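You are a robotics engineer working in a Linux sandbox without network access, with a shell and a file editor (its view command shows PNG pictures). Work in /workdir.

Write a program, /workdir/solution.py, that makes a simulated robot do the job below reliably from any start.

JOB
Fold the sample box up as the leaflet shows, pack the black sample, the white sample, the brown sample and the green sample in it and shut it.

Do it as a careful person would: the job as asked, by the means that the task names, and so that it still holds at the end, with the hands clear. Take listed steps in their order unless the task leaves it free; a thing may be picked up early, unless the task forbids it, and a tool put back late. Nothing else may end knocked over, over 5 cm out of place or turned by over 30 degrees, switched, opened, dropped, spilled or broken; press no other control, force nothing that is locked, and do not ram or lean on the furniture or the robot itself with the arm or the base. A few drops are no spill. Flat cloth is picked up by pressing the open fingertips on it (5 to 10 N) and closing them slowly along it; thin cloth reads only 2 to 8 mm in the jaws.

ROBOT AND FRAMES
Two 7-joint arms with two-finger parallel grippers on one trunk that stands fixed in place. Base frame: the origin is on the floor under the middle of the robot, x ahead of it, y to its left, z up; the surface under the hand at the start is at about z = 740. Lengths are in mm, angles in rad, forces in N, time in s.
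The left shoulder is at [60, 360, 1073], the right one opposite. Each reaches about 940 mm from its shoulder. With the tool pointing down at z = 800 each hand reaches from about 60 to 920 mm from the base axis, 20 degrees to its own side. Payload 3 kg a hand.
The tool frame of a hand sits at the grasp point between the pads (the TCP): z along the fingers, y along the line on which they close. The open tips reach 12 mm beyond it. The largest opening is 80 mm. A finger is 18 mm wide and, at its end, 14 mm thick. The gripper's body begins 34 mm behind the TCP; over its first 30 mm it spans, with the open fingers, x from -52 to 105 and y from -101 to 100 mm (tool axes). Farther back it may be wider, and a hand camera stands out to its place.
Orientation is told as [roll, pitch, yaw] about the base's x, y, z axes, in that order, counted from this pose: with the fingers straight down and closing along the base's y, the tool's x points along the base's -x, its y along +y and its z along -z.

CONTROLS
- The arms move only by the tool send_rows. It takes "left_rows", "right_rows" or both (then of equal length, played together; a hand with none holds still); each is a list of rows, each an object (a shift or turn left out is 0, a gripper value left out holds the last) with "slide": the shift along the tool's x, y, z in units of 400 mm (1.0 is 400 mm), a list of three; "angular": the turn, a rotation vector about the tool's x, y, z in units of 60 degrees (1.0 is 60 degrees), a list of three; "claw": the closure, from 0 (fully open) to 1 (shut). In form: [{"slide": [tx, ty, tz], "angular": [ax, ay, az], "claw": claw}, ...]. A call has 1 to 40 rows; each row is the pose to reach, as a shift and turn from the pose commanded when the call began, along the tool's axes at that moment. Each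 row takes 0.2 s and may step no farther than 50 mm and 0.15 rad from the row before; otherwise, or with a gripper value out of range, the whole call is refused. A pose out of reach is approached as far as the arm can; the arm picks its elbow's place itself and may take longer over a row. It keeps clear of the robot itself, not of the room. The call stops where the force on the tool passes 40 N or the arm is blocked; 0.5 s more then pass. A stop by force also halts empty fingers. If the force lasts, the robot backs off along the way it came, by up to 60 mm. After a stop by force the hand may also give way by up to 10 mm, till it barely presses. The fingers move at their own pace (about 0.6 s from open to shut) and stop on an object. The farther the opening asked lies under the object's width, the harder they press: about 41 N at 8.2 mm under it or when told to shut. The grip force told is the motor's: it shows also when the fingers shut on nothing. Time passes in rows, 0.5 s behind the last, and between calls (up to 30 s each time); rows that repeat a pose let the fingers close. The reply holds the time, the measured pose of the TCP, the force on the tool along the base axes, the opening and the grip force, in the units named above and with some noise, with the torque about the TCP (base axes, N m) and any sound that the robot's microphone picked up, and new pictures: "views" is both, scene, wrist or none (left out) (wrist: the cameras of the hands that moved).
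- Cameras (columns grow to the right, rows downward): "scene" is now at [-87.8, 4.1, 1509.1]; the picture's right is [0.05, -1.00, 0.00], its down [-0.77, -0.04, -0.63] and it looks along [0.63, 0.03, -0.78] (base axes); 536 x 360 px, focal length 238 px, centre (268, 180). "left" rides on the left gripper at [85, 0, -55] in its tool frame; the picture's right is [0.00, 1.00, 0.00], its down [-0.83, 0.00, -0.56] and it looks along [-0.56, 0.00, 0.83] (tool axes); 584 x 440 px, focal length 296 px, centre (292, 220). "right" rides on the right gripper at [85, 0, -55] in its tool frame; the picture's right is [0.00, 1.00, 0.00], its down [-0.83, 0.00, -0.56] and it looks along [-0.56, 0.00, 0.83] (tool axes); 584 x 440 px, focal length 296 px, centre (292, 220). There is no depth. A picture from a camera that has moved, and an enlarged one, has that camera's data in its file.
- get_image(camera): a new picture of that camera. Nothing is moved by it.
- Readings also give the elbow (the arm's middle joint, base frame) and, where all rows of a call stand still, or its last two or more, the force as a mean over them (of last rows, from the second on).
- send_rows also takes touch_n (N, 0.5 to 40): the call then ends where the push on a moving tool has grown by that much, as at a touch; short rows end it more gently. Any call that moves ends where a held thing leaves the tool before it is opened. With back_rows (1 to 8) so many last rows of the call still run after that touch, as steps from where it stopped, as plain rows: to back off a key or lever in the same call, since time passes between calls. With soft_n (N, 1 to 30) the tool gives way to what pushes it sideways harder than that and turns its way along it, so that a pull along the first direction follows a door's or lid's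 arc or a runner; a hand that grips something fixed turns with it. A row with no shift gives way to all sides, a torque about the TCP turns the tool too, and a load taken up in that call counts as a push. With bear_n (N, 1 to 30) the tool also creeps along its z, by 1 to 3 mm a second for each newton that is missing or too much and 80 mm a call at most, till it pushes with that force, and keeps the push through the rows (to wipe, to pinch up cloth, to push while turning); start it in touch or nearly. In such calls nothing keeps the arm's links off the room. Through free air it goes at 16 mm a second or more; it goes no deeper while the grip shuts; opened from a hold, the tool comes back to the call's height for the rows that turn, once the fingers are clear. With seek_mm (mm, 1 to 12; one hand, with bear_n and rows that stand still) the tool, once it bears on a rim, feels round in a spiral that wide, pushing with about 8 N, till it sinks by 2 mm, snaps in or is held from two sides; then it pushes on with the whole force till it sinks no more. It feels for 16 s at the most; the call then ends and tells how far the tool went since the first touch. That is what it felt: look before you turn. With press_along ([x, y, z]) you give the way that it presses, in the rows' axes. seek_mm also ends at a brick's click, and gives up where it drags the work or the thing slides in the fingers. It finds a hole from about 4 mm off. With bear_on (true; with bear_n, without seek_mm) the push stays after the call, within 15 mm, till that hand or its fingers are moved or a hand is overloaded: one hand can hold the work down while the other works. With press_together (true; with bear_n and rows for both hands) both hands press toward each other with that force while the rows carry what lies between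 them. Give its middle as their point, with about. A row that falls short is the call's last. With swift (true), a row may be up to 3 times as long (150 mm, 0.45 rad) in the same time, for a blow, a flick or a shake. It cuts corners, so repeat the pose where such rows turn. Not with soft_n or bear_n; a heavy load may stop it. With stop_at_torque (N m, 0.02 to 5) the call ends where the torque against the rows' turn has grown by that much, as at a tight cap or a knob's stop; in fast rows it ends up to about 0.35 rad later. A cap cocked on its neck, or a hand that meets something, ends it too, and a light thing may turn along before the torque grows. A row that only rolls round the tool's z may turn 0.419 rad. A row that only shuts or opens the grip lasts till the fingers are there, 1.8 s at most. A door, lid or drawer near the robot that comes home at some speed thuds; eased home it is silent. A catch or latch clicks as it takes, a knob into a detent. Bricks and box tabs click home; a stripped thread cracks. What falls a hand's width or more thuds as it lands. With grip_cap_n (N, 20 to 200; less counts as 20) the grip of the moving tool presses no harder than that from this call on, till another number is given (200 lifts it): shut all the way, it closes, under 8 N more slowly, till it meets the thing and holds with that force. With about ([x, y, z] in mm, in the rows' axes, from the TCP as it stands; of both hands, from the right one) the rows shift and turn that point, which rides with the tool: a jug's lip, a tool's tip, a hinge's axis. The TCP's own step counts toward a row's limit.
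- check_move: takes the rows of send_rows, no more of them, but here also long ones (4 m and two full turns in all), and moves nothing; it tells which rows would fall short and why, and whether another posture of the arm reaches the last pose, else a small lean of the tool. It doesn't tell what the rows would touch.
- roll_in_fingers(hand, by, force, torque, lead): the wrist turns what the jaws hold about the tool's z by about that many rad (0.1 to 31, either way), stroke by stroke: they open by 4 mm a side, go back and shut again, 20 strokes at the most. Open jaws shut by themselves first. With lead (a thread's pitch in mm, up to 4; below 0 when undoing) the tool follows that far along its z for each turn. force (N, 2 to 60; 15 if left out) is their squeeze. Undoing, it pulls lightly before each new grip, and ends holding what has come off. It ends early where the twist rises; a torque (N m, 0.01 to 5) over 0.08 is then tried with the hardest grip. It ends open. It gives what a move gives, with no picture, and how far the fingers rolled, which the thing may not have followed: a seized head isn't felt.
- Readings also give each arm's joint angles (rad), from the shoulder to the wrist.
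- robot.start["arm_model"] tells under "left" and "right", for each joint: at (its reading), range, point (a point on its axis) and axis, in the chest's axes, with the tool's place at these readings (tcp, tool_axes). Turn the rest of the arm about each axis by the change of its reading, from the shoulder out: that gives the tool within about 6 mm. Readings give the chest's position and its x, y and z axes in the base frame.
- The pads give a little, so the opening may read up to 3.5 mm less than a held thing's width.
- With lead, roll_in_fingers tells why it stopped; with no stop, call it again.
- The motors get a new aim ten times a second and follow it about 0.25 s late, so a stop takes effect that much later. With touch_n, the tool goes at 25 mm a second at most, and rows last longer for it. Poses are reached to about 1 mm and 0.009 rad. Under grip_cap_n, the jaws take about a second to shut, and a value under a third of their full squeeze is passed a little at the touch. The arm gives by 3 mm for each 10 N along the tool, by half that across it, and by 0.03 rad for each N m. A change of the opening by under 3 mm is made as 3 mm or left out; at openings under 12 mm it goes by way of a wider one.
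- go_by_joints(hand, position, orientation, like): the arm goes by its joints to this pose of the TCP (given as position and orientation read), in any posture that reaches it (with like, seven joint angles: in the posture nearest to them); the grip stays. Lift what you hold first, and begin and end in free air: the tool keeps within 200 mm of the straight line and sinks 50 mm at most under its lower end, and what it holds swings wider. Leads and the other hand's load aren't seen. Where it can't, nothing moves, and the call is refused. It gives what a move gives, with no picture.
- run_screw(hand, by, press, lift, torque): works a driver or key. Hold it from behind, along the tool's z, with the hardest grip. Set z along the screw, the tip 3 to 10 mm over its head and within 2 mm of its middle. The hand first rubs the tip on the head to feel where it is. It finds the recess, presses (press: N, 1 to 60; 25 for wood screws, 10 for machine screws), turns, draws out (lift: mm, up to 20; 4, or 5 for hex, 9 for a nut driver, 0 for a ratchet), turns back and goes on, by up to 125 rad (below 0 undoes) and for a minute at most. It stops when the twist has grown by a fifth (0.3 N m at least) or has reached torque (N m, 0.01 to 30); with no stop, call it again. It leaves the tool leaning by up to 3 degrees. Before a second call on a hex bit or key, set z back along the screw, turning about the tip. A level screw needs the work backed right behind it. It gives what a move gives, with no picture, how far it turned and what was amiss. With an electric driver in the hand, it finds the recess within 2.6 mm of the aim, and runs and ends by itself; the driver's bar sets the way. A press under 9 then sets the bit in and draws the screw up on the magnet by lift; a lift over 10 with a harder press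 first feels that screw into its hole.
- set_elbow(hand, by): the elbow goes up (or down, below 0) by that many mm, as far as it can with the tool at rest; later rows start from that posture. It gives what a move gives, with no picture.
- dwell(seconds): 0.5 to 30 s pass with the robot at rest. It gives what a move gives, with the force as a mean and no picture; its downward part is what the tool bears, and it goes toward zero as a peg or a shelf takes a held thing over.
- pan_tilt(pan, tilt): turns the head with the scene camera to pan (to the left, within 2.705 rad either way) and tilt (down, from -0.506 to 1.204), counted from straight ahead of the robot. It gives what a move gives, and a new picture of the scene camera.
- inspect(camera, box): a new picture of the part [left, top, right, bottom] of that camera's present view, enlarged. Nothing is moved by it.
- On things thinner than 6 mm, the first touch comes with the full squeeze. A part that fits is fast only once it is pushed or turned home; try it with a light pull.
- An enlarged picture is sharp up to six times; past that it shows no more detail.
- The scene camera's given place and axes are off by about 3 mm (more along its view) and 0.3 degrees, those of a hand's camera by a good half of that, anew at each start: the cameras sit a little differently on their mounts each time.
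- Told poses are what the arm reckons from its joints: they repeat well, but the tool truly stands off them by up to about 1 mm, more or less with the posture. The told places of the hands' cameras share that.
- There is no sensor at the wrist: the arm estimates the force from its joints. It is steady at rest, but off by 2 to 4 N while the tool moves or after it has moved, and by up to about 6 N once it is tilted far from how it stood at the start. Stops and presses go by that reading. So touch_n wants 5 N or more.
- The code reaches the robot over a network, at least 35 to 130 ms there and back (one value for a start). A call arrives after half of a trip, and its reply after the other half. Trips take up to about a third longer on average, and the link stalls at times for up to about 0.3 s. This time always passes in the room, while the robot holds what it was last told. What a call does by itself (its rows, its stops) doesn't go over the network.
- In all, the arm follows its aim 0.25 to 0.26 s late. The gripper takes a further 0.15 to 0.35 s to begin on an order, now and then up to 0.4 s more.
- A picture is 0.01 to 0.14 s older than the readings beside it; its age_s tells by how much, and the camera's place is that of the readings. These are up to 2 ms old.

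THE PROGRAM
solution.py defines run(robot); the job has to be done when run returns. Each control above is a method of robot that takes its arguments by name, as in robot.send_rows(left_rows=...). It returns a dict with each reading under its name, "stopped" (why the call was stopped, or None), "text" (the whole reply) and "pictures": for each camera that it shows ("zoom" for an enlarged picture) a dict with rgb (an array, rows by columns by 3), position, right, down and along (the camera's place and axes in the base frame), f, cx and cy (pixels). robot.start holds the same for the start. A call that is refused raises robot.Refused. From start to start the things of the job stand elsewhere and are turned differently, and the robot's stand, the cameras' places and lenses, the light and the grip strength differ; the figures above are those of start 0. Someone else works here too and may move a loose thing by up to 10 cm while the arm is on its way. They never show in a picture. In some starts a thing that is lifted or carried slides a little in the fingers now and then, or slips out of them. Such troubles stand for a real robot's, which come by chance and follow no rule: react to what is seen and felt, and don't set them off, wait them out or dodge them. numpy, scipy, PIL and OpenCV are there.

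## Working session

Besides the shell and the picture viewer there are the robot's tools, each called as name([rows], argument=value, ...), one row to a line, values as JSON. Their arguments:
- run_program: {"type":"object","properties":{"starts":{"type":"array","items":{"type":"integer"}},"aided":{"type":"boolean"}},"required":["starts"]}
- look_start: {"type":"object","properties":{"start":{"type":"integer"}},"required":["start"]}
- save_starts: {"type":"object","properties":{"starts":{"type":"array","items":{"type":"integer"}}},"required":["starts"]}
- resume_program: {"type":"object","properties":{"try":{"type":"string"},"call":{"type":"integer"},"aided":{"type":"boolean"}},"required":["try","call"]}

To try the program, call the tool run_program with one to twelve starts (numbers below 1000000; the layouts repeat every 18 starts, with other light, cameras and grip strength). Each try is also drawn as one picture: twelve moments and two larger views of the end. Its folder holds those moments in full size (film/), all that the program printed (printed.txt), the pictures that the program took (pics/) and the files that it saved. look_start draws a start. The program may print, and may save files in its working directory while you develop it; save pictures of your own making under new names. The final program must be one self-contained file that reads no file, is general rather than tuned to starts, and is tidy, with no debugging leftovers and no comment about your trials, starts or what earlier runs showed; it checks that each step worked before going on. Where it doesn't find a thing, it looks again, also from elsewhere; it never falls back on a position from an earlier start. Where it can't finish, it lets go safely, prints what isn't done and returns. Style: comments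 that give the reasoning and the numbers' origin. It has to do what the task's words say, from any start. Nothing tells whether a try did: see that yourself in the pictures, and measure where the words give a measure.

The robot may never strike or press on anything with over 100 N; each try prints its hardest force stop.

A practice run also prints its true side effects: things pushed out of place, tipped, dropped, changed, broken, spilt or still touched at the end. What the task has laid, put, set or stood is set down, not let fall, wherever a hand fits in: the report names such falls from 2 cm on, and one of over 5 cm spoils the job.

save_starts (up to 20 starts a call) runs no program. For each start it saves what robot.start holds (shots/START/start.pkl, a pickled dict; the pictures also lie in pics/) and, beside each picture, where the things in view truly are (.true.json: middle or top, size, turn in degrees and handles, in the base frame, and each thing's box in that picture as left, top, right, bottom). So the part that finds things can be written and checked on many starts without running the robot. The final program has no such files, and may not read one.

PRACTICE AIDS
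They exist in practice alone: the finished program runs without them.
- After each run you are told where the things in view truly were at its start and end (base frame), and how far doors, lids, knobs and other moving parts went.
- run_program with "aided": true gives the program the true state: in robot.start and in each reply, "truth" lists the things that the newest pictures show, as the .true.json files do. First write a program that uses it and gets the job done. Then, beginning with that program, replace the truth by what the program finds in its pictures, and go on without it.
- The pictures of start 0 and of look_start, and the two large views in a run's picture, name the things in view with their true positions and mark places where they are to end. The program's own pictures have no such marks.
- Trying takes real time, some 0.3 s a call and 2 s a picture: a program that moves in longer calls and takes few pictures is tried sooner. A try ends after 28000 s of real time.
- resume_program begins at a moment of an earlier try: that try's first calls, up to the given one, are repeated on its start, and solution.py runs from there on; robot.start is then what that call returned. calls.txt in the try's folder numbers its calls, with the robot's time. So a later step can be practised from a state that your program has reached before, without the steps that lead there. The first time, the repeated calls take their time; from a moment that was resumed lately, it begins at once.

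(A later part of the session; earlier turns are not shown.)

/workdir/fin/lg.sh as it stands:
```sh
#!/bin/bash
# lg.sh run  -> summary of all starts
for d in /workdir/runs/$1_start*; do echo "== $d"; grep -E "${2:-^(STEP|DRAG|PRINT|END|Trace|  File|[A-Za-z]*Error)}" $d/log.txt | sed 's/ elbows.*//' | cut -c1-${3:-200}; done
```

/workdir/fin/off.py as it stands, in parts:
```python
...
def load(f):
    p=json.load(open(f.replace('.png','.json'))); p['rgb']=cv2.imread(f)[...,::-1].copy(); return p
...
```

run_program(starts=[16,2,7,12,0,9], aided=true)

```text
start 16: the program ran to its end; ended at 334 s after 171 calls; force stops 0; side effects: none; picture: runs/060_start16/film.png
truly, at the start (base frame, mm): sample box middle [426.0, 20.0, 741.0], turned -92.0 degrees; sample middle [435.0, -222.0, 762.0], turned -98.0 degrees; sample box inside top [428.0, 20.0, 743.0], turned -92.0 degrees; sample middle [512.0, -236.0, 762.0], turned -105.0 degrees; sample middle [589.0, -250.0, 762.0], turned -103.0 degrees; sample middle [665.0, -265.0, 762.0], turned -96.0 degrees; sample board middle [550.0, -243.0, 746.0], turned -101.0 degrees; sample box left lid wing middle [634.0, 127.0, 741.0], turned to 0.0 degrees (shut 90.0, open 0.0); sample box lid middle [627.0, 14.0, 741.0], turned to 0.0 degrees (shut 90.0, open 0.0); sample box lid flap middle [721.0, 11.0, 741.0], turned to 0.0 degrees (shut 90.0, open 0.0); sample box left back ear middle [532.0, 140.0, 741.0], turned to 0.0 degrees (shut 90.0, open 0.0); sample box right side middle [422.0, -103.0, 741.0], turned to 0.0 degrees (shut 90.0, open 0.0); sample box back wall middle [529.0, 17.0, 741.0], turned to -0.0 degrees (shut 90.0, open 0.0); sample box right front ear middle [317.0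, -99.0, 741.0], turned to -0.0 degrees (shut 90.0, open 0.0); box leaflet middle [741.0, 409.0, 873.0], turned -82.0 degrees; sample box right back ear middle [525.0, -106.0, 741.0], turned to 0.0 degrees (shut 90.0, open 0.0)
truly, at the end (base frame, mm): sample box middle [428.0, 20.0, 742.0], turned -92.0 degrees; sample middle [435.0, -222.0, 762.0], turned -98.0 degrees; sample box inside top [430.0, 20.0, 743.0], turned -92.0 degrees; sample middle [512.0, -236.0, 762.0], turned -105.0 degrees; sample middle [589.0, -250.0, 762.0], turned -103.0 degrees; sample middle [665.0, -265.0, 762.0], turned -96.0 degrees; sample box left side middle [432.0, 125.0, 763.0], turned to 81.6 degrees (shut 90.0, open 0.0); sample box left front ear middle [353.0, 101.0, 767.0], turned to 90.8 degrees (shut 90.0, open 0.0); sample box left back ear middle [508.0, 98.0, 766.0], turned to 92.7 degrees (shut 90.0, open 0.0); sample box front wall middle [325.0, 24.0, 742.0], turned to 0.0 degrees (shut 90.0, open 0.0); sample box wall top middle [300.0, 25.0, 742.0], turned to -0.0 degrees (shut 90.0, open 0.0); sample box back wall middle [531.0, 17.0, 742.0], turned to 0.0 degrees (shut 90.0, open 0.0); sample box inner wall middle [276.0, 26.0, 742.0], turned to -0.0 degrees (shut 90.0, open 0.0); sample box right front ear middle [346.0, -55.0, 767.0], turned to 87.6 degrees (shut 90.0, open 0.0); sample box right back ear middle [502.0, -63.0, 766.0], turned to 92.4 degrees (shut 90.0, open 0.0); sample box right side middle [425.0, -84.0, 763.0], turned to 81.8 degrees (shut 90.0, open 0.0)
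truly, parts that move: sample box left lid wing turns from 90 (shut) to 0 (open) degrees: 0 at the start, 0 to 0 on the way, 0 at the end; sample box lid turns from 90 (shut) to 0 (open) degrees: 0 at the start, 0 to 0 on the way, -0 at the end; sample box lid flap turns from 90 (shut) to 0 (open) degrees: 0 at the start, 0 to 0 on the way, 0 at the end; sample box left back ear turns from 90 (shut) to 0 (open) degrees: 0 at the start, -18.2 to 157.4 on the way, 92.7 at the end; sample box right side turns from 90 (shut) to 0 (open) degrees: 0 at the start, 0 to 143.5 on the way, 81.8 at the end; sample box back wall turns from 90 (shut) to 0 (open) degrees: -0 at the start, -0 to -0 on the way, 0 at the end; sample box right front ear turns from 90 (shut) to 0 (open) degrees: -0 at the start, -21.3 to 148.9 on the way, 87.6 at the end; sample box right back ear turns from 90 (shut) to 0 (open) degrees: 0 at the start, -21.3 to 155.6 on the way, 92.4 at the end
Trouble with the front wall: a hand cannot reach its place
Trouble with the front wall: a hand cannot reach its place
Trouble with the front wall: a hand cannot reach its place
Trouble with the front wall: a hand cannot reach its place
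Trouble with the front wall: a hand cannot reach its place
xception, another exception occurred:

Traceback (most recent call last):
  File "solution.py", line 1698, in run
    CUSTOM(job,P)
    ~~~~~~^^^^^^^
  File "solution.py", line 1703, in CUSTOM
    def CUSTOM(job,P): job.do()
                       ~~~~~~^^
  File "solution.py", line 1194, in do
    raise Trouble(f"the {name} failed five times")
<run_path>.Trouble: the front wall failed five times

start 2: the program ran to its end; ended at 728 s after 395 calls; force stops 0; side effects: none; picture: runs/060_start2/film.png
truly, at the start (base frame, mm): sample box middle [479.0, 182.0, 741.0], turned -101.0 degrees; sample middle [340.0, -150.0, 762.0], turned -81.0 degrees; sample box inside top [481.0, 181.0, 743.0], turned -101.0 degrees; sample middle [417.0, -143.0, 762.0], turned -88.0 degrees; sample middle [495.0, -135.0, 762.0], turned -86.0 degrees; sample middle [573.0, -128.0, 762.0], turned -79.0 degrees; sample box left back ear middle [604.0, 282.0, 741.0], turned to 0.0 degrees (shut 90.0, open 0.0); sample box left side middle [503.0, 302.0, 741.0], turned to 0.0 degrees (shut 90.0, open 0.0); sample box back wall middle [581.0, 161.0, 741.0], turned to -0.0 degrees (shut 90.0, open 0.0); sample box left lid wing middle [702.0, 253.0, 741.0], turned to 0.0 degrees (shut 90.0, open 0.0); sample box lid middle [677.0, 142.0, 741.0], turned to 0.0 degrees (shut 90.0, open 0.0); sample box left front ear middle [400.0, 323.0, 741.0], turned to -0.0 degrees (shut 90.0, open 0.0); sample box front wall middle [378.0, 202.0, 741.0], turned to -0.0 degrees (shut 90.0, open 0.0); sample box wall top middle [354.0, 207.0, 741.0], turned to -0.0 degrees (shut 90.0, open 0.0); sample box right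 back ear middle [556.0, 41.0, 741.0], turned to 0.0 degrees (shut 90.0, open 0.0); sample box lid flap middle [768.0, 124.0, 741.0], turned to 0.0 degrees (shut 90.0, open 0.0)
truly, at the end (base frame, mm): sample box middle [443.0, 37.0, 741.0], turned -82.0 degrees; sample middle [419.0, 71.0, 753.0], turned -82.0 degrees; sample box inside top [445.0, 37.0, 743.0], turned -82.0 degrees; sample middle [427.0, -6.0, 753.0], turned -83.0 degrees; sample middle [480.0, 83.0, 753.0], turned -83.0 degrees; sample middle [490.0, 1.0, 753.0], turned -83.0 degrees; box leaflet middle [755.0, 552.0, 873.0], turned -109.0 degrees; drop cloth middle [779.0, -389.0, 765.0], its own corners [[858.0, -486.0, 747.0], [811.0, -392.0, 741.0], [860.0, -312.0, 780.0], [696.0, -386.0, 743.0]], 16% lying open
truly, parts that move: sample box left back ear turns from 90 (shut) to 0 (open) degrees: 0 at the start, -22.8 to 149.5 on the way, 90 at the end; sample box left side turns from 90 (shut) to 0 (open) degrees: 0 at the start, 0 to 144.1 on the way, 89.3 at the end; sample box back wall turns from 90 (shut) to 0 (open) degrees: -0 at the start, -1 to 90.6 on the way, 90.6 at the end; sample box left lid wing turns from 90 (shut) to 0 (open) degrees: 0 at the start, 0 to 101.9 on the way, 87.4 at the end; sample box lid turns from 90 (shut) to 0 (open) degrees: 0 at the start, 0 to 91.9 on the way, 91.9 at the end; sample box left front ear turns from 90 (shut) to 0 (open) degrees: -0 at the start, -22.9 to 149.1 on the way, 89.5 at the end; sample box front wall turns from 90 (shut) to 0 (open) degrees: -0 at the start, -0 to 90.6 on the way, 89.4 at the end; sample box wall top turns from 90 (shut) to 0 (open) degrees: -0 at the start, -0 to 98 on the way, 80.4 at the end

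start 7: the program ran to its end; ended at 473 s after 246 calls; force stops 0; side effects: sample box is still touched; picture: runs/060_start7/film.png
truly, at the start (base frame, mm): sample box middle [602.0, 211.0, 741.0], turned -92.0 degrees; sample middle [648.0, -4.0, 762.0], turned 128.0 degrees; sample box inside top [604.0, 211.0, 743.0], turned -92.0 degrees; sample middle [584.0, -49.0, 762.0], turned 121.0 degrees; sample middle [520.0, -93.0, 762.0], turned 123.0 degrees; sample middle [456.0, -138.0, 762.0], turned 130.0 degrees; sample box front wall middle [499.0, 214.0, 741.0], turned to -0.0 degrees (shut 90.0, open 0.0); sample box left side middle [606.0, 334.0, 741.0], turned to 0.0 degrees (shut 90.0, open 0.0); sample box wall top middle [474.0, 215.0, 741.0], turned to -0.0 degrees (shut 90.0, open 0.0); sample box left front ear middle [501.0, 337.0, 741.0], turned to -0.0 degrees (shut 90.0, open 0.0); sample box back wall middle [705.0, 207.0, 741.0], turned to -0.0 degrees (shut 90.0, open 0.0); sample box inner wall middle [450.0, 216.0, 741.0], turned to 0.0 degrees (shut 90.0, open 0.0); sample box right side middle [598.0, 88.0, 741.0], turned to 0.0 degrees (shut 90.0, open 0.0); sample box left back ear middle [709.0, 330.0, 741.0], turned to 0.0 degrees (shut 90.0, open 0.0); sample board middle [552.0, -71.0, 746.0], turned 125.0 degrees; sample box right front ear middle [493.0, 91.0, 741.0], turned to -0.0 degrees (shut 90.0, open 0.0)
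truly, at the end (base frame, mm): sample box middle [587.0, 212.0, 741.0], turned -97.0 degrees; sample middle [648.0, -4.0, 762.0], turned 128.0 degrees; sample box inside top [588.0, 212.0, 743.0], turned -97.0 degrees; sample middle [584.0, -49.0, 762.0], turned 121.0 degrees; sample middle [520.0, -93.0, 762.0], turned 123.0 degrees; sample box left back ear middle [676.0, 282.0, 766.0], turned to 85.4 degrees (shut 90.0, open 0.0); sample box left side middle [599.0, 316.0, 763.0], turned to 81.9 degrees (shut 90.0, open 0.0); sample box back wall middle [689.0, 200.0, 742.0], turned to 0.1 degrees (shut 90.0, open 0.0); sample box inner wall middle [436.0, 230.0, 753.0], turned to 1.2 degrees (shut 90.0, open 0.0); sample box wall top middle [460.0, 228.0, 749.0], turned to 1.1 degrees (shut 90.0, open 0.0); sample box front wall middle [484.0, 225.0, 745.0], turned to 8.8 degrees (shut 90.0, open 0.0); sample box left front ear middle [517.0, 299.0, 767.0], turned to 86.5 degrees (shut 90.0, open 0.0); sample box right front ear middle [499.0, 145.0, 767.0], turned to 88.0 degrees (shut 90.0, open 0.0); sample box right back ear middle [655.0, 123.0, 766.0], turned to 89.0 degrees (shut 90.0, open 0.0); sample box right side middle [574.0, 108.0, 763.0], turned to 82.1 degrees (shut 90.0, open 0.0); sample box lid middle [787.0, 188.0, 742.0], turned to -0.1 degrees (shut 90.0, open 0.0)
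truly, parts that move: sample box front wall turns from 90 (shut) to 0 (open) degrees: -0 at the start, -0 to 25.4 on the way, 8.8 at the end; sample box left side turns from 90 (shut) to 0 (open) degrees: 0 at the start, 0 to 142.7 on the way, 81.9 at the end; sample box wall top turns from 90 (shut) to 0 (open) degrees: -0 at the start, -0 to 12.1 on the way, 1.1 at the end; sample box left front ear turns from 90 (shut) to 0 (open) degrees: -0 at the start, -18.9 to 148 on the way, 86.5 at the end; sample box back wall turns from 90 (shut) to 0 (open) degrees: -0 at the start, -0.2 to 0.1 on the way, 0.1 at the end; sample box inner wall turns from 90 (shut) to 0 (open) degrees: 0 at the start, 0 to 10.7 on the way, 1.2 at the end; sample box right side turns from 90 (shut) to 0 (open) degrees: 0 at the start, 0 to 142.6 on the way, 82.1 at the end; sample box left back ear turns from 90 (shut) to 0 (open) degrees: 0 at the start, -18.9 to 146.1 on the way, 85.4 at the end
Trouble with the front wall: a hand cannot reach its place
Trouble with the front wall: a hand cannot reach its place
Trouble with the front wall: a hand cannot reach its place
Trouble with the front wall: a hand cannot reach its place
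Trouble with the front wall: a hand cannot reach its place
xception, another exception occurred:

Traceback (most recent call last):
  File "solution.py", line 1698, in run
    CUSTOM(job,P)
    ~~~~~~^^^^^^^
  File "solution.py", line 1703, in CUSTOM
    def CUSTOM(job,P): job.do()
                       ~~~~~~^^
  File "solution.py", line 1194, in do
    raise Trouble(f"the {name} failed five times")
<run_path>.Trouble: the front wall failed five times

start 12: the program ran to its end; ended at 765 s after 427 calls; force stops 2, the hardest at 40 N; side effects: stone white does not stay where it was left; picture: runs/060_start12/film.png
truly, at the start (base frame, mm): sample box middle [401.0, -12.0, 741.0], turned -84.0 degrees; sample middle [394.0, -269.0, 762.0], turned -78.0 degrees; sample box inside top [403.0, -11.0, 743.0], turned -84.0 degrees; sample middle [471.0, -257.0, 762.0], turned -85.0 degrees; sample middle [548.0, -245.0, 762.0], turned -83.0 degrees; sample middle [625.0, -233.0, 762.0], turned -76.0 degrees; sample board middle [510.0, -251.0, 746.0], turned -81.0 degrees; sample box left side middle [389.0, 111.0, 741.0], turned to 0.0 degrees (shut 90.0, open 0.0); sample box right side middle [413.0, -134.0, 741.0], turned to 0.0 degrees (shut 90.0, open 0.0); sample box back wall middle [504.0, -1.0, 741.0], turned to -0.0 degrees (shut 90.0, open 0.0); sample box right back ear middle [515.0, -124.0, 741.0], turned to 0.0 degrees (shut 90.0, open 0.0); sample box left back ear middle [491.0, 121.0, 741.0], turned to 0.0 degrees (shut 90.0, open 0.0); sample box front wall middle [298.0, -22.0, 741.0], turned to -0.0 degrees (shut 90.0, open 0.0); sample box left front ear middle [284.0, 101.0, 741.0], turned to 0.0 degrees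 (shut 90.0, open 0.0); sample box right front ear middle [308.0, -144.0, 741.0], turned to 0.0 degrees (shut 90.0, open 0.0); sample box wall top middle [273.0, -24.0, 741.0], turned to -0.0 degrees (shut 90.0, open 0.0)
truly, at the end (base frame, mm): sample box middle [386.0, -34.0, 741.0], turned -86.0 degrees; sample middle [361.0, 3.0, 753.0], turned -86.0 degrees; sample box inside top [387.0, -34.0, 743.0], turned -86.0 degrees; sample middle [367.0, -76.0, 753.0], turned -87.0 degrees; sample middle [425.0, 9.0, 753.0], turned -87.0 degrees; sample middle [429.0, -72.0, 753.0], turned -87.0 degrees; sample box right back ear middle [469.0, -106.0, 763.0], turned to 88.6 degrees (shut 90.0, open 0.0); sample box right side middle [392.0, -136.0, 763.0], turned to 89.2 degrees (shut 90.0, open 0.0); sample box back wall middle [489.0, -28.0, 742.0], turned to 0.0 degrees (shut 90.0, open 0.0); sample box inner wall middle [311.0, -39.0, 765.0], turned to 100.1 degrees (shut 90.0, open 0.0); sample box wall top middle [307.0, -39.0, 785.0], turned to 78.8 degrees (shut 90.0, open 0.0); sample box left back ear middle [459.0, 48.0, 763.0], turned to 88.9 degrees (shut 90.0, open 0.0); sample box front wall middle [304.0, -39.0, 763.0], turned to 89.4 degrees (shut 90.0, open 0.0); sample box left side middle [379.0, 67.0, 763.0], turned to 89.8 degrees (shut 90.0, open 0.0); sample box lid middle [586.0, -22.0, 742.0], turned to -0.0 degrees (shut 90.0, open 0.0); sample box right lid wing middle [596.0, -127.0, 755.0], turned to 56.0 degrees (shut 90.0, open 0.0)
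truly, parts that move: sample box left side turns from 90 (shut) to 0 (open) degrees: 0 at the start, 0 to 144.1 on the way, 89.8 at the end; sample box right side turns from 90 (shut) to 0 (open) degrees: 0 at the start, 0 to 142.9 on the way, 89.2 at the end; sample box back wall turns from 90 (shut) to 0 (open) degrees: -0 at the start, -0.2 to -0 on the way, 0 at the end; sample box right back ear turns from 90 (shut) to 0 (open) degrees: 0 at the start, -19.4 to 158.8 on the way, 88.6 at the end; sample box left back ear turns from 90 (shut) to 0 (open) degrees: 0 at the start, -22.8 to 151.6 on the way, 88.9 at the end; sample box front wall turns from 90 (shut) to 0 (open) degrees: -0 at the start, -0 to 90.6 on the way, 89.4 at the end; sample box left front ear turns from 90 (shut) to 0 (open) degrees: 0 at the start, -22.8 to 147.5 on the way, 89.6 at the end; sample box right front ear turns from 90 (shut) to 0 (open) degrees: 0 at the start, -19.4 to 158.2 on the way, 89.5 at the end
Trouble with the left side: stopped in row 2 (right hand): the force on the tool passed its limit at 40 N (the readings are from after the stop); the commanded pose is now the measured one
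Trouble with the green sample: stopped in row 1 (right hand): the force on the tool passed its limit at 40 N (the readings are from after the stop); the commanded pose is now the measured one
Trouble with the green sample: the fingers met something beside it
Trouble with the green sample: the fingers met something beside it
Trouble with the green sample: the fingers met something beside it
Trouble with the green sample: the fingers met something beside it
eption, another exception occurred:

Traceback (most recent call last):
  File "solution.py", line 1698, in run
    CUSTOM(job,P)
    ~~~~~~^^^^^^^
  File "solution.py", line 1703, in CUSTOM
    def CUSTOM(job,P): job.do()
                       ~~~~~~^^
  File "solution.py", line 1194, in do
    raise Trouble(f"the {name} failed five times")
<run_path>.Trouble: the green sample failed five times

start 0: the program ran to its end; ended at 417 s after 206 calls; force stops 0; side effects: sample box front is still touched; sample box inner is still touched; picture: runs/060_start0/film.png
truly, at the start (base frame, mm): sample box middle [507.0, 115.0, 741.0], turned 32.0 degrees; sample middle [674.0, -132.0, 762.0], turned 96.0 degrees; sample box inside top [506.0, 116.0, 743.0], turned 32.0 degrees; sample middle [596.0, -136.0, 762.0], turned 89.0 degrees; sample middle [518.0, -140.0, 762.0], turned 91.0 degrees; sample middle [440.0, -144.0, 762.0], turned 98.0 degrees; sample box right side middle [611.0, 180.0, 741.0], turned to 0.0 degrees (shut 90.0, open 0.0); sample box right back ear middle [557.0, 267.0, 741.0], turned to 0.0 degrees (shut 90.0, open 0.0); sample box right front ear middle [667.0, 90.0, 741.0], turned to -0.0 degrees (shut 90.0, open 0.0); box leaflet middle [832.0, 432.0, 873.0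], turned -99.0 degrees; sample box right lid wing middle [495.0, 348.0, 741.0], turned to 0.0 degrees (shut 90.0, open 0.0); sample box back wall middle [452.0, 202.0, 741.0], turned to -0.0 degrees (shut 90.0, open 0.0); sample box front wall middle [561.0, 27.0, 741.0], turned to -0.0 degrees (shut 90.0, open 0.0); sample box wall top middle [574.0, 6.0, 741.0], turned to -0.0 degrees (shut 90.0, open 0.0); sample box lid middle [400.0, 286.0, 741.0], turned to -0.0 degrees (shut 90.0, open 0.0); sample box inner wall middle [587.0, -15.0, 741.0], turned to -0.0 degrees (shut 90.0, open 0.0)
truly, at the end (base frame, mm): sample box middle [521.0, 118.0, 749.0], turned -100.0 degrees; sample box inside top [523.0, 118.0, 751.0], turned -100.0 degrees; sample middle [518.0, -140.0, 762.0], turned 91.0 degrees; sample middle [440.0, -144.0, 762.0], turned 98.0 degrees; sample box wall top middle [448.0, 131.0, 798.0], turned to 97.5 degrees (shut 90.0, open 0.0); sample box inner wall middle [467.0, 127.0, 783.0], turned to 29.2 degrees (shut 90.0, open 0.0); sample box front wall middle [443.0, 131.0, 777.0], turned to 89.8 degrees (shut 90.0, open 0.0); sample box right front ear middle [434.0, 58.0, 776.0], turned to 89.6 degrees (shut 90.0, open 0.0); sample box left back ear middle [615.0, 180.0, 764.0], turned to 85.4 degrees (shut 90.0, open 0.0); sample box left side middle [540.0, 218.0, 771.0], turned to 90.5 degrees (shut 90.0, open 0.0); sample box left front ear middle [458.0, 204.0, 776.0], turned to 89.6 degrees (shut 90.0, open 0.0); sample box right side middle [506.0, 18.0, 771.0], turned to 90.6 degrees (shut 90.0, open 0.0); sample box back wall middle [623.0, 101.0, 742.0], turned to 2.3 degrees (shut 90.0, open 0.0); sample box right back ear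 middle [586.0, 29.0, 764.0], turned to 91.9 degrees (shut 90.0, open 0.0); sample box lid middle [720.0, 85.0, 742.0], turned to 2.1 degrees (shut 90.0, open 0.0); sample box left lid wing middle [741.0, 196.0, 742.0], turned to 0.0 degrees (shut 90.0, open 0.0)
truly, parts that move: sample box right side turns from 90 (shut) to 0 (open) degrees: 0 at the start, 0 to 143.1 on the way, 90.6 at the end; sample box right back ear turns from 90 (shut) to 0 (open) degrees: 0 at the start, -19.9 to 155.6 on the way, 91.9 at the end; sample box right front ear turns from 90 (shut) to 0 (open) degrees: -0 at the start, -20 to 150.9 on the way, 89.6 at the end; sample box right lid wing turns from 90 (shut) to 0 (open) degrees: 0 at the start, 0 to 0.1 on the way, 0.1 at the end; sample box back wall turns from 90 (shut) to 0 (open) degrees: -0 at the start, -0.1 to 2.3 on the way, 2.3 at the end; sample box front wall turns from 90 (shut) to 0 (open) degrees: -0 at the start, -0 to 90.7 on the way, 89.8 at the end; sample box wall top turns from 90 (shut) to 0 (open) degrees: -0 at the start, -0 to 98.6 on the way, 97.5 at the end; sample box lid turns from 90 (shut) to 0 (open) degrees: -0 at the start, -0 to 2.1 on the way, 2.1 at the end
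Trouble with the front wall: a hand cannot reach its place
Trouble with the front wall: a hand cannot reach its place
Trouble with the front wall: a hand cannot reach its place
Trouble with the front wall: a hand cannot reach its place
Trouble with the front wall: a hand cannot reach its place
xception, another exception occurred:

Traceback (most recent call last):
  File "solution.py", line 1698, in run
    CUSTOM(job,P)
    ~~~~~~^^^^^^^
  File "solution.py", line 1703, in CUSTOM
    def CUSTOM(job,P): job.do()
                       ~~~~~~^^
  File "solution.py", line 1194, in do
    raise Trouble(f"the {name} failed five times")
<run_path>.Trouble: the front wall failed five times

start 9: the program ran to its end; ended at 2 s after 2 calls; force stops 0; side effects: none; picture: runs/060_start9/film.png
truly, at the start (base frame, mm): sample box middle [544.0, 128.0, 741.0], turned -74.0 degrees; sample middle [562.0, -83.0, 762.0], turned -112.0 degrees; sample box inside top [545.0, 129.0, 743.0], turned -74.0 degrees; sample middle [633.0, -116.0, 762.0], turned -120.0 degrees; sample middle [703.0, -150.0, 762.0], turned -118.0 degrees; sample middle [774.0, -183.0, 762.0], turned -110.0 degrees; sample box left back ear middle [609.0, 274.0, 741.0], turned to 0.0 degrees (shut 90.0, open 0.0); sample box left lid wing middle [709.0, 293.0, 741.0], turned to 0.0 degrees (shut 90.0, open 0.0); sample box left side middle [510.0, 247.0, 741.0], turned to 0.0 degrees (shut 90.0, open 0.0); sample box back wall middle [643.0, 156.0, 741.0], turned to -0.0 degrees (shut 90.0, open 0.0); sample box lid middle [737.0, 183.0, 741.0], turned to 0.0 degrees (shut 90.0, open 0.0); sample box lid flap middle [827.0, 208.0, 741.0], turned to 0.0 degrees (shut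 90.0, open 0.0); sample board middle [668.0, -133.0, 746.0], turned -115.0 degrees; box leaflet middle [750.0, 542.0, 873.0], turned -101.0 degrees; sample box left front ear middle [409.0, 218.0, 741.0], turned to -0.0 degrees (shut 90.0, open 0.0); sample box right back ear middle [676.0, 38.0, 741.0], turned to 0.0 degrees (shut 90.0, open 0.0)
truly, at the end (base frame, mm): sample box middle [544.0, 128.0, 741.0], turned -74.0 degrees; sample middle [562.0, -83.0, 762.0], turned -112.0 degrees; sample box inside top [545.0, 129.0, 743.0], turned -74.0 degrees; sample middle [633.0, -116.0, 762.0], turned -120.0 degrees; sample middle [703.0, -150.0, 762.0], turned -118.0 degrees; sample middle [774.0, -183.0, 762.0], turned -110.0 degrees; sample box left side middle [510.0, 247.0, 741.0], turned to 0.0 degrees (shut 90.0, open 0.0); sample box left front ear middle [409.0, 218.0, 741.0], turned to -0.0 degrees (shut 90.0, open 0.0); sample box left back ear middle [609.0, 274.0, 741.0], turned to 0.0 degrees (shut 90.0, open 0.0); sample box front wall middle [444.0, 100.0, 741.0], turned to -0.0 degrees (shut 90.0, open 0.0); sample box wall top middle [420.0, 93.0, 741.0], turned to -0.0 degrees (shut 90.0, open 0.0); sample box inner wall middle [397.0, 87.0, 741.0], turned to 0.0 degrees (shut 90.0, open 0.0); sample box left lid wing middle [709.0, 293.0, 741.0], turned to 0.0 degrees (shut 90.0, open 0.0); sample box back wall middle [643.0, 156.0, 741.0], turned to -0.0 degrees (shut 90.0, open 0.0); sample board middle [668.0, -133.0, 746.0], turned -115.0 degrees; box leaflet middle [750.0, 542.0, 873.0], turned -101.0 degrees
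truly, parts that move: sample box left back ear turns from 90 (shut) to 0 (open) degrees: 0 at the start, 0 to 0 on the way, 0 at the end; sample box left lid wing turns from 90 (shut) to 0 (open) degrees: 0 at the start, 0 to 0 on the way, 0 at the end; sample box left side turns from 90 (shut) to 0 (open) degrees: 0 at the start, 0 to 0 on the way, 0 at the end; sample box back wall turns from 90 (shut) to 0 (open) degrees: -0 at the start, -0 to -0 on the way, -0 at the end; sample box lid turns from 90 (shut) to 0 (open) degrees: 0 at the start, 0 to 0 on the way, 0 at the end; sample box lid flap turns from 90 (shut) to 0 (open) degrees: 0 at the start, 0 to 0 on the way, 0 at the end; sample box left front ear turns from 90 (shut) to 0 (open) degrees: -0 at the start, -0 to -0 on the way, -0 at the end; sample box right back ear turns from 90 (shut) to 0 (open) degrees: 0 at the start, 0 to 0 on the way, 0 at the end
                   ^^^^^^^^^^^^^^^^^^^^^^^^^^^^
  File "solution.py", line 1613, in call
    try: rep=getattr(s.r,name)(**k)
             ~~~~~~~~~~~~~~~~~^^^^^
           ~~~~~~~~~~~~^^
Refused: it found no way there; nothing moved
```

```bash
cd /workdir/runs; ../fin/lg.sh 060 '^(STEP|DRAG|END)' 90 | awk '{printf "%s | ", $0} /^END/{print ""}' | sed 's/STEP //g; s/room //g' | cut -c1-1100; echo; cat 060_start9/log.txt | head -8 | cut -c1-250; for s in 16 7 0; do echo == $s; grep -m1 -B5 -A7 'PRINT' 060_start$s/log.txt | cut -c1-330; done
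```

```text
== /workdir/runs/060_start0 | #23 t=43 left side ['right', 'left'] 61 | DRAG #56 right (-104,10,32) (507,113,32) -> (467,123,-100) | #69 t=146 right side ['right', 'left'] 43 | #103 t=205 right ears ['right', 'left'] 50 | #133 t=272 left ears ['left', 'right'] 31 | DRAG #162 left (-106,10,32) (470,125,-100) -> (520,115,-100) | #173 t=361 front wall ['right', 'left'] 33 | END #206 t=417 real=480 ['left ears', 'left side', 'right ears', 'right side'] | 
== /workdir/runs/060_start12 | #24 t=42 left side ['left', 'right'] 84 | #37 t=59 left side ['left', 'right'] 84 | #68 t=117 right side ['right', 'left'] 20 | #100 t=180 right ears ['right', 'left'] 21 | #131 t=253 left ears ['left', 'right'] 41 | DRAG #161 left (-106,10,32) (401,-12,-85) -> (411,58,-115) | #172 t=339 front wall ['right', 'left'] 21 | #220 t=415 flap ['right', 'left'] 20 | #253 t=482 right wing ['right', 'left'] 18 | DRAG #285 left (-102,10,32) (415,64,-116) -> (385,-36,-86) | #297 t=555 left wing ['left', 'right'] 63 | #329 t=605 black sample ['right'] 58 | #344 t=634 white sample ['right'] 58 | #359 t=659 brown sample ['right'] 58 | #374 t=684 green sample ['right'] 58 | #390 t=708 green sample ['right'] 59 | #401 t=725 green sample ['right'] 59 | #412 t=741 green sample ['right'] 59 | #423 t=758 green sample ['right'] 59 | END #427 t=765 real=780 ['black sample', 'brown sample', 'flap', 'front wall', 'left ears' | 
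== /workdir/runs/060_start16 | #24 t=45 left side ['left', 'right'] 82 | #58 t=106 right side ['right', 'left'] 20 | #89 t=164 right ears ['right', 'left'] 62 | #120 t=232 left ears ['left', 'right'] 34 | #150 t=300 front wall ['right', 'left'] 30 | #155 t=308 front wall ['right', 'left'] 30 | #160 t=315 front wall ['right', 'left'] 30 | #165 t=322 front wall ['right', 'left'] 30 | #170 t=330 front wall ['right', 'left'] 30 | END #171 t=334 real=367 ['left ears', 'left side', 'right ears', 'right side'] | 
== /workdir/runs/060_start2 | #23 t=41 left side ['left', 'right'] 74 | #55 t=104 right side ['right', 'left'] 48 | #86 t=159 right ears ['right', 'left'] 47 | DRAG #116 left (-104,10,32) (482,181,-101) -> (442,41,-83) | #128 t=245 left ears ['left', 'right'] 30 | #164 t=318 front wall ['right', 'left'] 48 | #221 t=401 flap ['left', 'right'] 25 | #255 t=473 right wing ['right', 'left'] 36 | #287 t=524 left wing ['left', 'right'] 47 | #318 t=573 black sample ['right'] 54 | #333 t=600 white sample ['right'] 54 | #348 t=626 brown sample ['right'] 54 | #362 t=651 green sample ['right'] 54 | #375 t=672 lid ['left', 'right'] 33 | END #395 t=728 real=795 ['black sample', 'brown sample', 'flap', 'front wall', 'green samp | 
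== /workdir/runs/060_start7 | #24 t=48 right side ['right', 'left'] 31 | #56 t=107 left side ['left', 'right'] 22 | DRAG #87 left (-104,10,32) (604,211,-92) -> (564,211,-98) | #99 t=195 right ears ['right', 'left'] 25 | #128 t=260 left ears ['left', 'right'] 24 | #157 t=328 front wall ['right', 'left'] 30 | #187 t=378 front wall ['right', 'left'] 51 | #203 t=404 front wall ['right', 'left'] 51 | #220 t=429 front wall ['right', 'left'] 52 | #237 t=456 front wall ['right', 'left'] 52 | END #246 t=473 real=482 ['left ears', 'left side', 'right ears', 'right side'] | 
== /workdir/runs/060_start9 | END #1 t=2 real=2 [] | 

  #1 2 send_ 8  L(439.9,340.7,1019.7) F(-0,-0,-1) w0.0 R(439.9,-340.1,1020.0) F(4,1,-1) w0.0  
  REFUSED go_by_joints it found no way there; nothing moved
Traceback (most recent call last):
  File "solution.py", line 1697, in run
    else: job.get_ready()
          ~~~~~~~~~~~~~^^
  File "solution.py", line 1112, in get_ready
    self.take_posture(side)
== 16
  #147 300 go_by  {'hand': 'right'} L(-536.6,-44.9,189.5) F(-0,-1,-0) w0.0 R(583.6,-9.5,190.3) F(1,0,-1) w0.0  
 LOOK #148 p43 share (0.95) (427.8,22.0,-92.0) err (-0.2,2.0,0.0) ls 81/82, lfe 90/91, lbe 94/93, rs 81/82, rfe 87/88, rbe 93/92 cpu 0.1
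 AROUND p45 leaflet (744,408,-81) (741,409,-82) board (544,-236,-100) edge (235,100,0) samples bl(436,-221,-98) wh(512,-234,-105) br(587,-250,-102) gr(663,-261,-96) (2,2,2,4) cpu 0.5
STEP #150 t=300 front wall ['right', 'left'] room 30 elbows (-25,535,1336) (-26,-535,1335)
  #151 304 send_ 18  L(-98.6,-13.3,96.6) F(1,-0,0) w0.0 R(350.6,-79.6,148.0) F(0,1,-0) w31.8  right hand out of reach, approached as far as the arm can: row 10 (row 10: the arm would meet the robot's body; short by 26.0 mm and 0.017 rad)
PRINT #151 Trouble with the front wall: a hand cannot reach its place
  #152 308 send_ 13  L(-535.9,-46.1,189.7) F(2,1,0) w0.0 R(583.2,-7.9,189.7) F(1,2,-1) w0.0  
 LOOK #153 p46 share (0.95) (427.9,22.0,-92.0) err (-0.1,2.0,0.0) ls 81/82, lfe 90/91, lbe 94/93, rs 81/82, rfe 87/88, rbe 93/92 cpu 0.1
 AROUND p48 leaflet (744,408,-81) (741,409,-82) board (548,-240,-100) edge (235,100,0) samples bl(435,-221,-97) wh(512,-233,-106) br(588,-250,-101) gr(664,-262,-96) (1,3,1,3) cpu 0.6
STEP #155 t=308 front wall ['right', 'left'] room 30 elbows (-21,529,1340) (-33,-551,1321)
  #156 312 send_ 19  L(-134.5,-15.3,106.9) F(0,-1,2) w0.0 R(350.2,-79.9,149.4) F(-0,1,-0) w31.8  right hand out of reach, approached as far as the arm can: row 10 (row 10: the arm would meet the robot's body; short by 3.0 mm and 0.0 rad)
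PRINT #156 Trouble with the front wall: a hand cannot reach its place
  #157 315 send_ 13  L(-536.6,-45.8,191.8) F(2,-1,1) w0.0 R(582.5,-7.8,189.8) F(-1,1,-0) w0.0  
== 7
  #173 355 send_ 2  R(17.2,-201.4,13.4) F(1,-7,2) w30.9  
  #174 356 send_ 2  R(17.4,-201.3,13.4) F(1,-8,2) w30.9  
  #175 359 send_ 12 {'touch_n': 16} R(17.6,-184.0,63.5) F(2,-6,-1) w30.9  
  #176 362 send_ 9  R(18.3,-209.1,18.9) F(0,-0,2) w32.0  
  #177 365 send_ 35 {'touch_n': 16} R(17.8,-180.6,61.1) F(3,-9,2) w30.6  right hand out of reach, approached as far as the arm can: row 16 (row 16: the arm would meet the other arm; short by 6.0 mm and 0.0 rad)
PRINT #177 Trouble with the front wall: a hand cannot reach its place
  #178 367 send_ 4  L(-55.0,40.1,25.8) F(3,-1,-3) w0.0  
  #179 369 send_ 4  L(-54.6,41.0,90.7) F(2,-1,-2) w0.0  
  #180 370 send_ 2  R(17.6,-177.0,89.0) F(1,-1,1) w32.0  
  #181 375 send_ 21  L(-319.7,-210.5,190.5) F(2,1,-1) w0.0 R(788.9,-54.6,190.9) F(-1,-1,0) w0.0  
  #182 378 go_by  {'hand': 'right'} L(-320.0,-210.2,190.3) F(3,-0,-2) w0.0 R(789.2,-60.0,189.9) F(-1,-1,-1) w0.0  
 LOOK #185 p54 share (0.45,0.80) (585.6,212.5,-96.9) err (0.6,-0.5,0.1) fw 0/9, ls 81/82, lfe 87/86, lbe 86/85, rs 81/82, rfe 88/88, rbe 90/89 cpu 0.3
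 AROUND p56 leaflet (816,610,-88) (812,616,-88) board (553,-72,126) edge (384,100,0) samples bl(647,-5,128) wh(585,-50,121) br(519,-94,123) gr(456,-140,130) (1,2,2,2) cpu 0.5
== 0
  #196 406 send_ 4 {'touch_n': 16} R(17.2,-74.0,43.6) F(0,-0,6) w28.5 STOP stopped in row 4 (right hand): the held thing left the tool; the commanded pose is now the measured one 
  #197 407 send_ 1 {'touch_n': 16} R(17.0,-74.3,40.4) F(0,-0,12) w28.3  
  #198 408 send_ 3 {'touch_n': 16} R(17.8,-69.5,36.5) F(-1,0,6) w31.7  
  #199 410 send_ 5 {'touch_n': 16} R(18.2,-65.7,33.9) F(0,2,4) w37.4  right hand out of reach, approached as far as the arm can: row 3 (row 3: the arm would meet the other arm; short by 3.0 mm and 0.105 rad)
  #200 411 send_ 4 {'touch_n': 16} R(18.0,-66.1,33.8) F(0,1,4) w32.5  right hand out of reach, approached as far as the arm can: row 1 (row 1: the arm would meet the other arm; short by 3.0 mm and 0.105 rad)
PRINT #200 Trouble with the front wall: a hand cannot reach its place
  #201 412 send_ 4  L(-54.4,40.3,26.6) F(0,1,-1) w0.0  
  #202 414 send_ 4  L(-55.4,40.5,89.9) F(2,-1,0) w0.0  
  #203 415 send_ 3  R(18.3,-67.1,46.7) F(-1,0,0) w32.5  right hand out of reach, approached as far as the arm can: row 1 (row 1: the arm would meet the other arm; short by 4.0 mm and 0.0 rad)
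PRINT #203 Trouble with the front wall: a hand cannot reach its place
  #204 416 send_ 3  R(17.9,-66.8,48.3) F(-1,-1,-1) w32.5  right hand out of reach, approached as far as the arm can: row 1 (row 1: the arm would meet the other arm; short by 14.0 mm and 0.0 rad)
PRINT #204 Trouble with the front wall: a hand cannot reach its place
  #205 416 send_ 3  R(17.9,-66.8,48.2) F(-1,-1,-0) w32.5  right hand out of reach, approached as far as the arm can: row 1 (row 1: the arm would meet the other arm; short by 14.0 mm and 0.0 rad)
```

```bash
cd /workdir/runs; grep -m1 -B8 -A3 'PRINT' 060_start12/log.txt | cut -c1-230; echo ...; sed -n '/STEP #359/,/STEP #401/p' 060_start12/log.txt | cut -c1-250 | sed 's/ fw [0-9].*cpu//; s/leaflet.*samples//'; python3 - <<'E'
import pickle,numpy as np
np.set_printoptions(precision=2,suppress=True,linewidth=200)
for s in range(18):
    st=pickle.load(open(f'/workdir/shots/{s}/start.pkl','rb'))
    print(s,np.round(st['left_position']),np.array(st['left_joint angles']),np.round(st['right_position']),np.array(st['right_joint angles']))
print(st['arm_model']['left']['range'])
E
```

```text
 AROUND p13 leaflet (752,380,-94) (750,383,-95) board (500,-248,-82) edge (238,100,0) samples bl(392,-270,-78) wh(470,-258,-85) br(545,-247,-86) gr(621,-233,-76) (2,1,4,4) cpu 0.6
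STEP #24 t=42 left side ['left', 'right'] room 84 elbows (-25,533,1336) (-24,-534,1336)
  #25 47 send_ 16  L(-137.6,-17.2,93.1) F(1,-0,-1) w0.0 R(69.5,19.2,93.0) F(-2,-1,-1) w0.0  
 LOOK #28 p16 share (1.00) (400.1,-12.5,-84.6) err (-0.9,-0.5,-0.6)  cpu 0.2
  #29 48 send_ 2  R(69.5,18.5,64.7) F(-1,-2,0) w0.0  
  #30 51 send_ 9 {'touch_n': 12} R(69.6,19.1,23.4) F(-1,-2,-0) w0.0  
  #31 52 send_ 6  R(69.6,19.1,16.0) F(-1,-1,0) w0.0  
  #32 53 send_ 7 {'bear_n': 28, 'bear_on': True} R(70.1,19.4,15.3) F(-2,0,0) w0.0 STOP stopped in row 2 (right hand): the force on the tool passed its limit at 40 N (the readings are from after the 
PRINT #32 Trouble with the left side: stopped in row 2 (right hand): the force on the tool passed its limit at 40 N (the readings are from after the stop); the commanded pose is now the measured one
  #33 55 send_ 4  R(70.6,19.7,89.4) F(-1,-1,-1) w0.0  
  #34 59 send_ 16  L(-570.3,53.0,189.0) F(1,0,0) w0.0 R(545.1,-52.1,189.4) F(-3,-1,-2) w0.0  
 LOOK #35 p17 share (1.00) (399.8,-12.2,-84.5) err (-1.2,-1.2,-0.5)  cpu 0.1
...
STEP #359 t=659 brown sample ['right'] room 58 elbows (-33,552,1320) (-25,-535,1335)
  #360 662 send_ 8  R(221.9,148.1,150.9) F(-2,-1,-1) w61.8  
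  #362 663 send_ 3  R(221.7,148.5,63.1) F(-2,-2,-0) w61.8  
  #363 665 send_ 8 {'touch_n': 10} R(222.3,148.7,27.6) F(-1,-1,0) w61.8  
  #364 667 send_ 3 {'grip_cap_n': 200} R(222.2,148.7,27.6) F(-2,-1,0) w44.7  
  #365 668 send_ 3  R(223.2,148.3,70.6) F(-1,0,-2) w44.7  
  #366 671 send_ 10  R(-39.8,47.6,72.5) F(-2,-1,-3) w44.7  
  #367 675 send_ 16 {'touch_n': 6} R(-40.5,43.7,19.1) F(-3,-1,-3) w44.7 STOP stopped in row 16 (right hand): the force on the tool changed by as much as was asked; the commanded pose now  
  #368 676 send_ 3  R(-40.4,43.8,19.1) F(-3,-0,-1) w49.7  
  #369 678 send_ 4  R(-39.8,44.1,89.4) F(-2,-1,-1) w49.7  
  #370 682 send_ 14  R(524.1,-18.4,190.9) F(-2,-3,-2) w0.0  
  #371 684 go_by  {'hand': 'right'} L(-592.5,54.0,188.9) F(0,1,0) w0.0 R(525.7,-17.5,189.8) F(-1,-2,-0) w0.0  
 LOOK #372 p99 share (0.87) (383.9,-34.6,-86.4) err (-1.1,-0.6,-0.4) 0.1
 AROUND p101  gr(621,-233,-77) (4) cpu 0.2
STEP #374 t=684 green sample ['right'] room 58 elbows (-33,552,1320) (-26,-535,1335)
  #375 687 send_ 9  R(212.3,224.9,149.4) F(-1,-3,-1) w61.8  
  #377 688 send_ 3  R(213.9,225.6,61.5) F(-2,-2,-1) w61.8  
  #378 690 send_ 8 {'touch_n': 10} R(214.3,226.0,26.4) F(-3,0,0) w61.8  
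  #379 692 send_ 3 {'grip_cap_n': 200} R(214.1,226.2,26.4) F(-2,1,1) w45.1  
  #380 694 send_ 3  R(214.1,225.7,69.4) F(-1,-1,-3) w45.1  
  #381 696 send_ 9  R(39.9,47.2,69.7) F(-2,-0,-3) w45.0  
  #382 700 send_ 16 {'touch_n': 6} R(40.1,42.6,17.2) F(2,-3,5) w45.0 STOP stopped in row 16 (right hand): the force on the tool changed by as much as was asked; the commanded pose now  
  #383 701 send_ 3  R(40.1,42.7,17.3) F(-1,-1,0) w50.1 STOP stopped in row 1 (right hand): the force on the tool passed its limit at 40 N (the readings are from after the 
PRINT #383 Trouble with the green sample: stopped in row 1 (right hand): the force on the tool passed its limit at 40 N (the readings are from after the stop); the commanded pose is now the measured one
  #384 702 send_ 4  R(40.6,42.8,90.4) F(-2,-2,-1) w50.1  
  #385 706 send_ 12  R(524.4,-16.2,189.5) F(-2,-1,-1) w0.0  
  #386 708 go_by  {'hand': 'right'} L(-593.0,54.4,189.3) F(1,0,0) w0.0 R(525.8,-17.5,190.0) F(-1,-1,-0) w0.0  
 LOOK #387 p103 share (0.86) (384.0,-34.5,-86.4) err (-1.0,-0.5,-0.4) 0.1
 AROUND p106  gr(427,-72,-86) (2) cpu 0.7
STEP #390 t=708 green sample ['right'] room 59 elbows (-33,552,1320) (-25,-534,1336)
  #391 713 send_ 11  R(41.2,39.9,149.1) F(-1,-2,-0) w61.8  
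  #393 715 send_ 3  R(40.5,40.4,61.4) F(-1,-2,-0) w61.8  
  #394 717 send_ 9 {'touch_n': 10} R(40.7,40.0,35.0) F(-1,-1,2) w61.8 STOP stopped in row 8 (right hand): the force on the tool changed by as much as was asked; the commanded pose now l 
PRINT #394 Trouble with the green sample: the fingers met something beside it
  #395 718 send_ 3  R(40.3,38.9,89.3) F(-4,0,-0) w61.8  
  #396 721 send_ 12  R(525.5,-18.7,188.5) F(-1,-2,1) w0.0  
  #397 725 go_by  {'hand': 'right'} L(-592.6,54.1,189.4) F(0,1,0) w0.0 R(525.8,-17.0,190.4) F(-1,-2,-0) w0.0  
 LOOK #398 p108 share (0.85) (384.1,-34.5,-86.4) err (-0.9,-0.5,-0.4) 0.1
 AROUND p111  gr(427,-73,-86) (2) cpu 0.6
STEP #401 t=725 green sample ['right'] room 59 elbows (-33,553,1320) (-24,-534,1336)
0 [651. 244. 976.] [ 0.12  0.26  0.08  1.97 -0.03  0.91  0.21] [ 590. -354. 1047.] [ 0.02 -0.03 -0.01  2.17  0.    1.    0.01]
1 [ 481.   60. 1042.] [ 0.51 -0.06  0.11  2.22  0.01  0.98  0.61] [ 420. -417.  999.] [-0.16 -0.47  0.    2.75  0.    0.86 -0.16]
2 [ 579.  286. 1004.] [0.1  0.01 0.04 2.24 0.   0.89 0.14] [ 561. -262. 1078.] [ 0.11 -0.12  0.08  2.18  0.01  1.07  0.18]
3 [ 580.  168. 1016.] [ 0.22  0.08  0.14  2.12 -0.01  0.94  0.36] [ 455. -294. 1003.] [ 0.08 -0.36  0.09  2.64  0.04  0.86  0.13]
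4 [ 481.   66. 1042.] [ 0.48 -0.07  0.13  2.23  0.01  0.98  0.6 ] [ 436. -354.  983.] [-0.02 -0.4   0.04  2.73  0.02  0.81 -0.  ]
5 [ 442.  310. 1016.] [ 0.07 -0.43  0.06  2.66  0.03  0.91  0.1 ] [ 589. -147. 1008.] [ 0.31  0.13  0.07  2.07 -0.01  0.94  0.39]
6 [ 521.  264. 1026.] [ 0.1  -0.17  0.1   2.39  0.02  0.93  0.19] [ 465. -242. 1030.] [ 0.17 -0.33  0.11  2.54  0.04  0.94  0.25]
7 [ 581.  239. 1046.] [ 0.15 -0.01  0.08  2.15  0.    1.    0.23] [ 485. -202. 1055.] [ 0.18 -0.27  0.17  2.4   0.05  1.    0.32]
8 [ 554.  324. 1074.] [ 0.01 -0.16  0.07  2.24  0.01  1.06  0.07] [ 603. -149. 1040.] [ 0.27  0.13  0.1   1.98 -0.02  1.02  0.38]
9 [629. 280. 977.] [ 0.1   0.19  0.04  2.08 -0.01  0.87  0.14] [ 638. -261. 1043.] [ 0.1   0.14  0.07  1.97 -0.01  1.04  0.18]
10 [ 616.  306. 1037.] [ 0.1   0.07 -0.    2.08 -0.    1.    0.1 ] [ 498. -239. 1036.] [ 0.15 -0.24  0.12  2.43  0.03  0.95  0.24]
11 [ 499.  168. 1018.] [ 0.31 -0.14  0.1   2.37  0.02  0.9   0.4 ] [ 514. -216. 1071.] [ 0.18 -0.21  0.12  2.31  0.03  1.04  0.28]
12 [ 409.   39. 1046.] [ 0.61 -0.19  0.14  2.35  0.03  0.98  0.72] [ 452. -342.  973.] [-0.01 -0.33  0.06  2.7   0.03  0.77  0.02]
13 [637. 200. 985.] [ 0.19  0.24  0.08  1.98 -0.02  0.92  0.29] [ 564. -402. 1081.] [-0.1  -0.13  0.02  2.19  0.    1.08 -0.09]
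14 [ 410.   35. 1054.] [ 0.61 -0.19  0.14  2.33  0.03  1.    0.73] [ 519. -426.  982.] [-0.15 -0.12  0.01  2.46  0.    0.81 -0.14]
15 [651. 152. 973.] [ 0.23  0.34  0.11  1.88 -0.04  0.93  0.37] [ 417. -320. 1014.] [ 0.04 -0.52  0.08  2.74  0.05  0.92  0.07]
16 [ 660.  123. 1075.] [ 0.35  0.29  0.03  1.67 -0.01  1.18  0.38] [ 391. -354. 1011.] [-0.06 -0.62  0.08  2.82  0.06  0.94 -0.03]
17 [ 577.  239. 1026.] [0.14 0.   0.09 2.19 0.   0.95 0.23] [ 460. -228. 1000.] [ 0.18 -0.29  0.13  2.58  0.05  0.84  0.28]
[[-2.86234, 2.86234], [-1.72788, 1.72788], [-2.86234, 2.86234], [0.10472, 3.03687], [-2.86234, 2.86234], [-0.57596, 3.12414], [-3.64774, 2.07694]]
```

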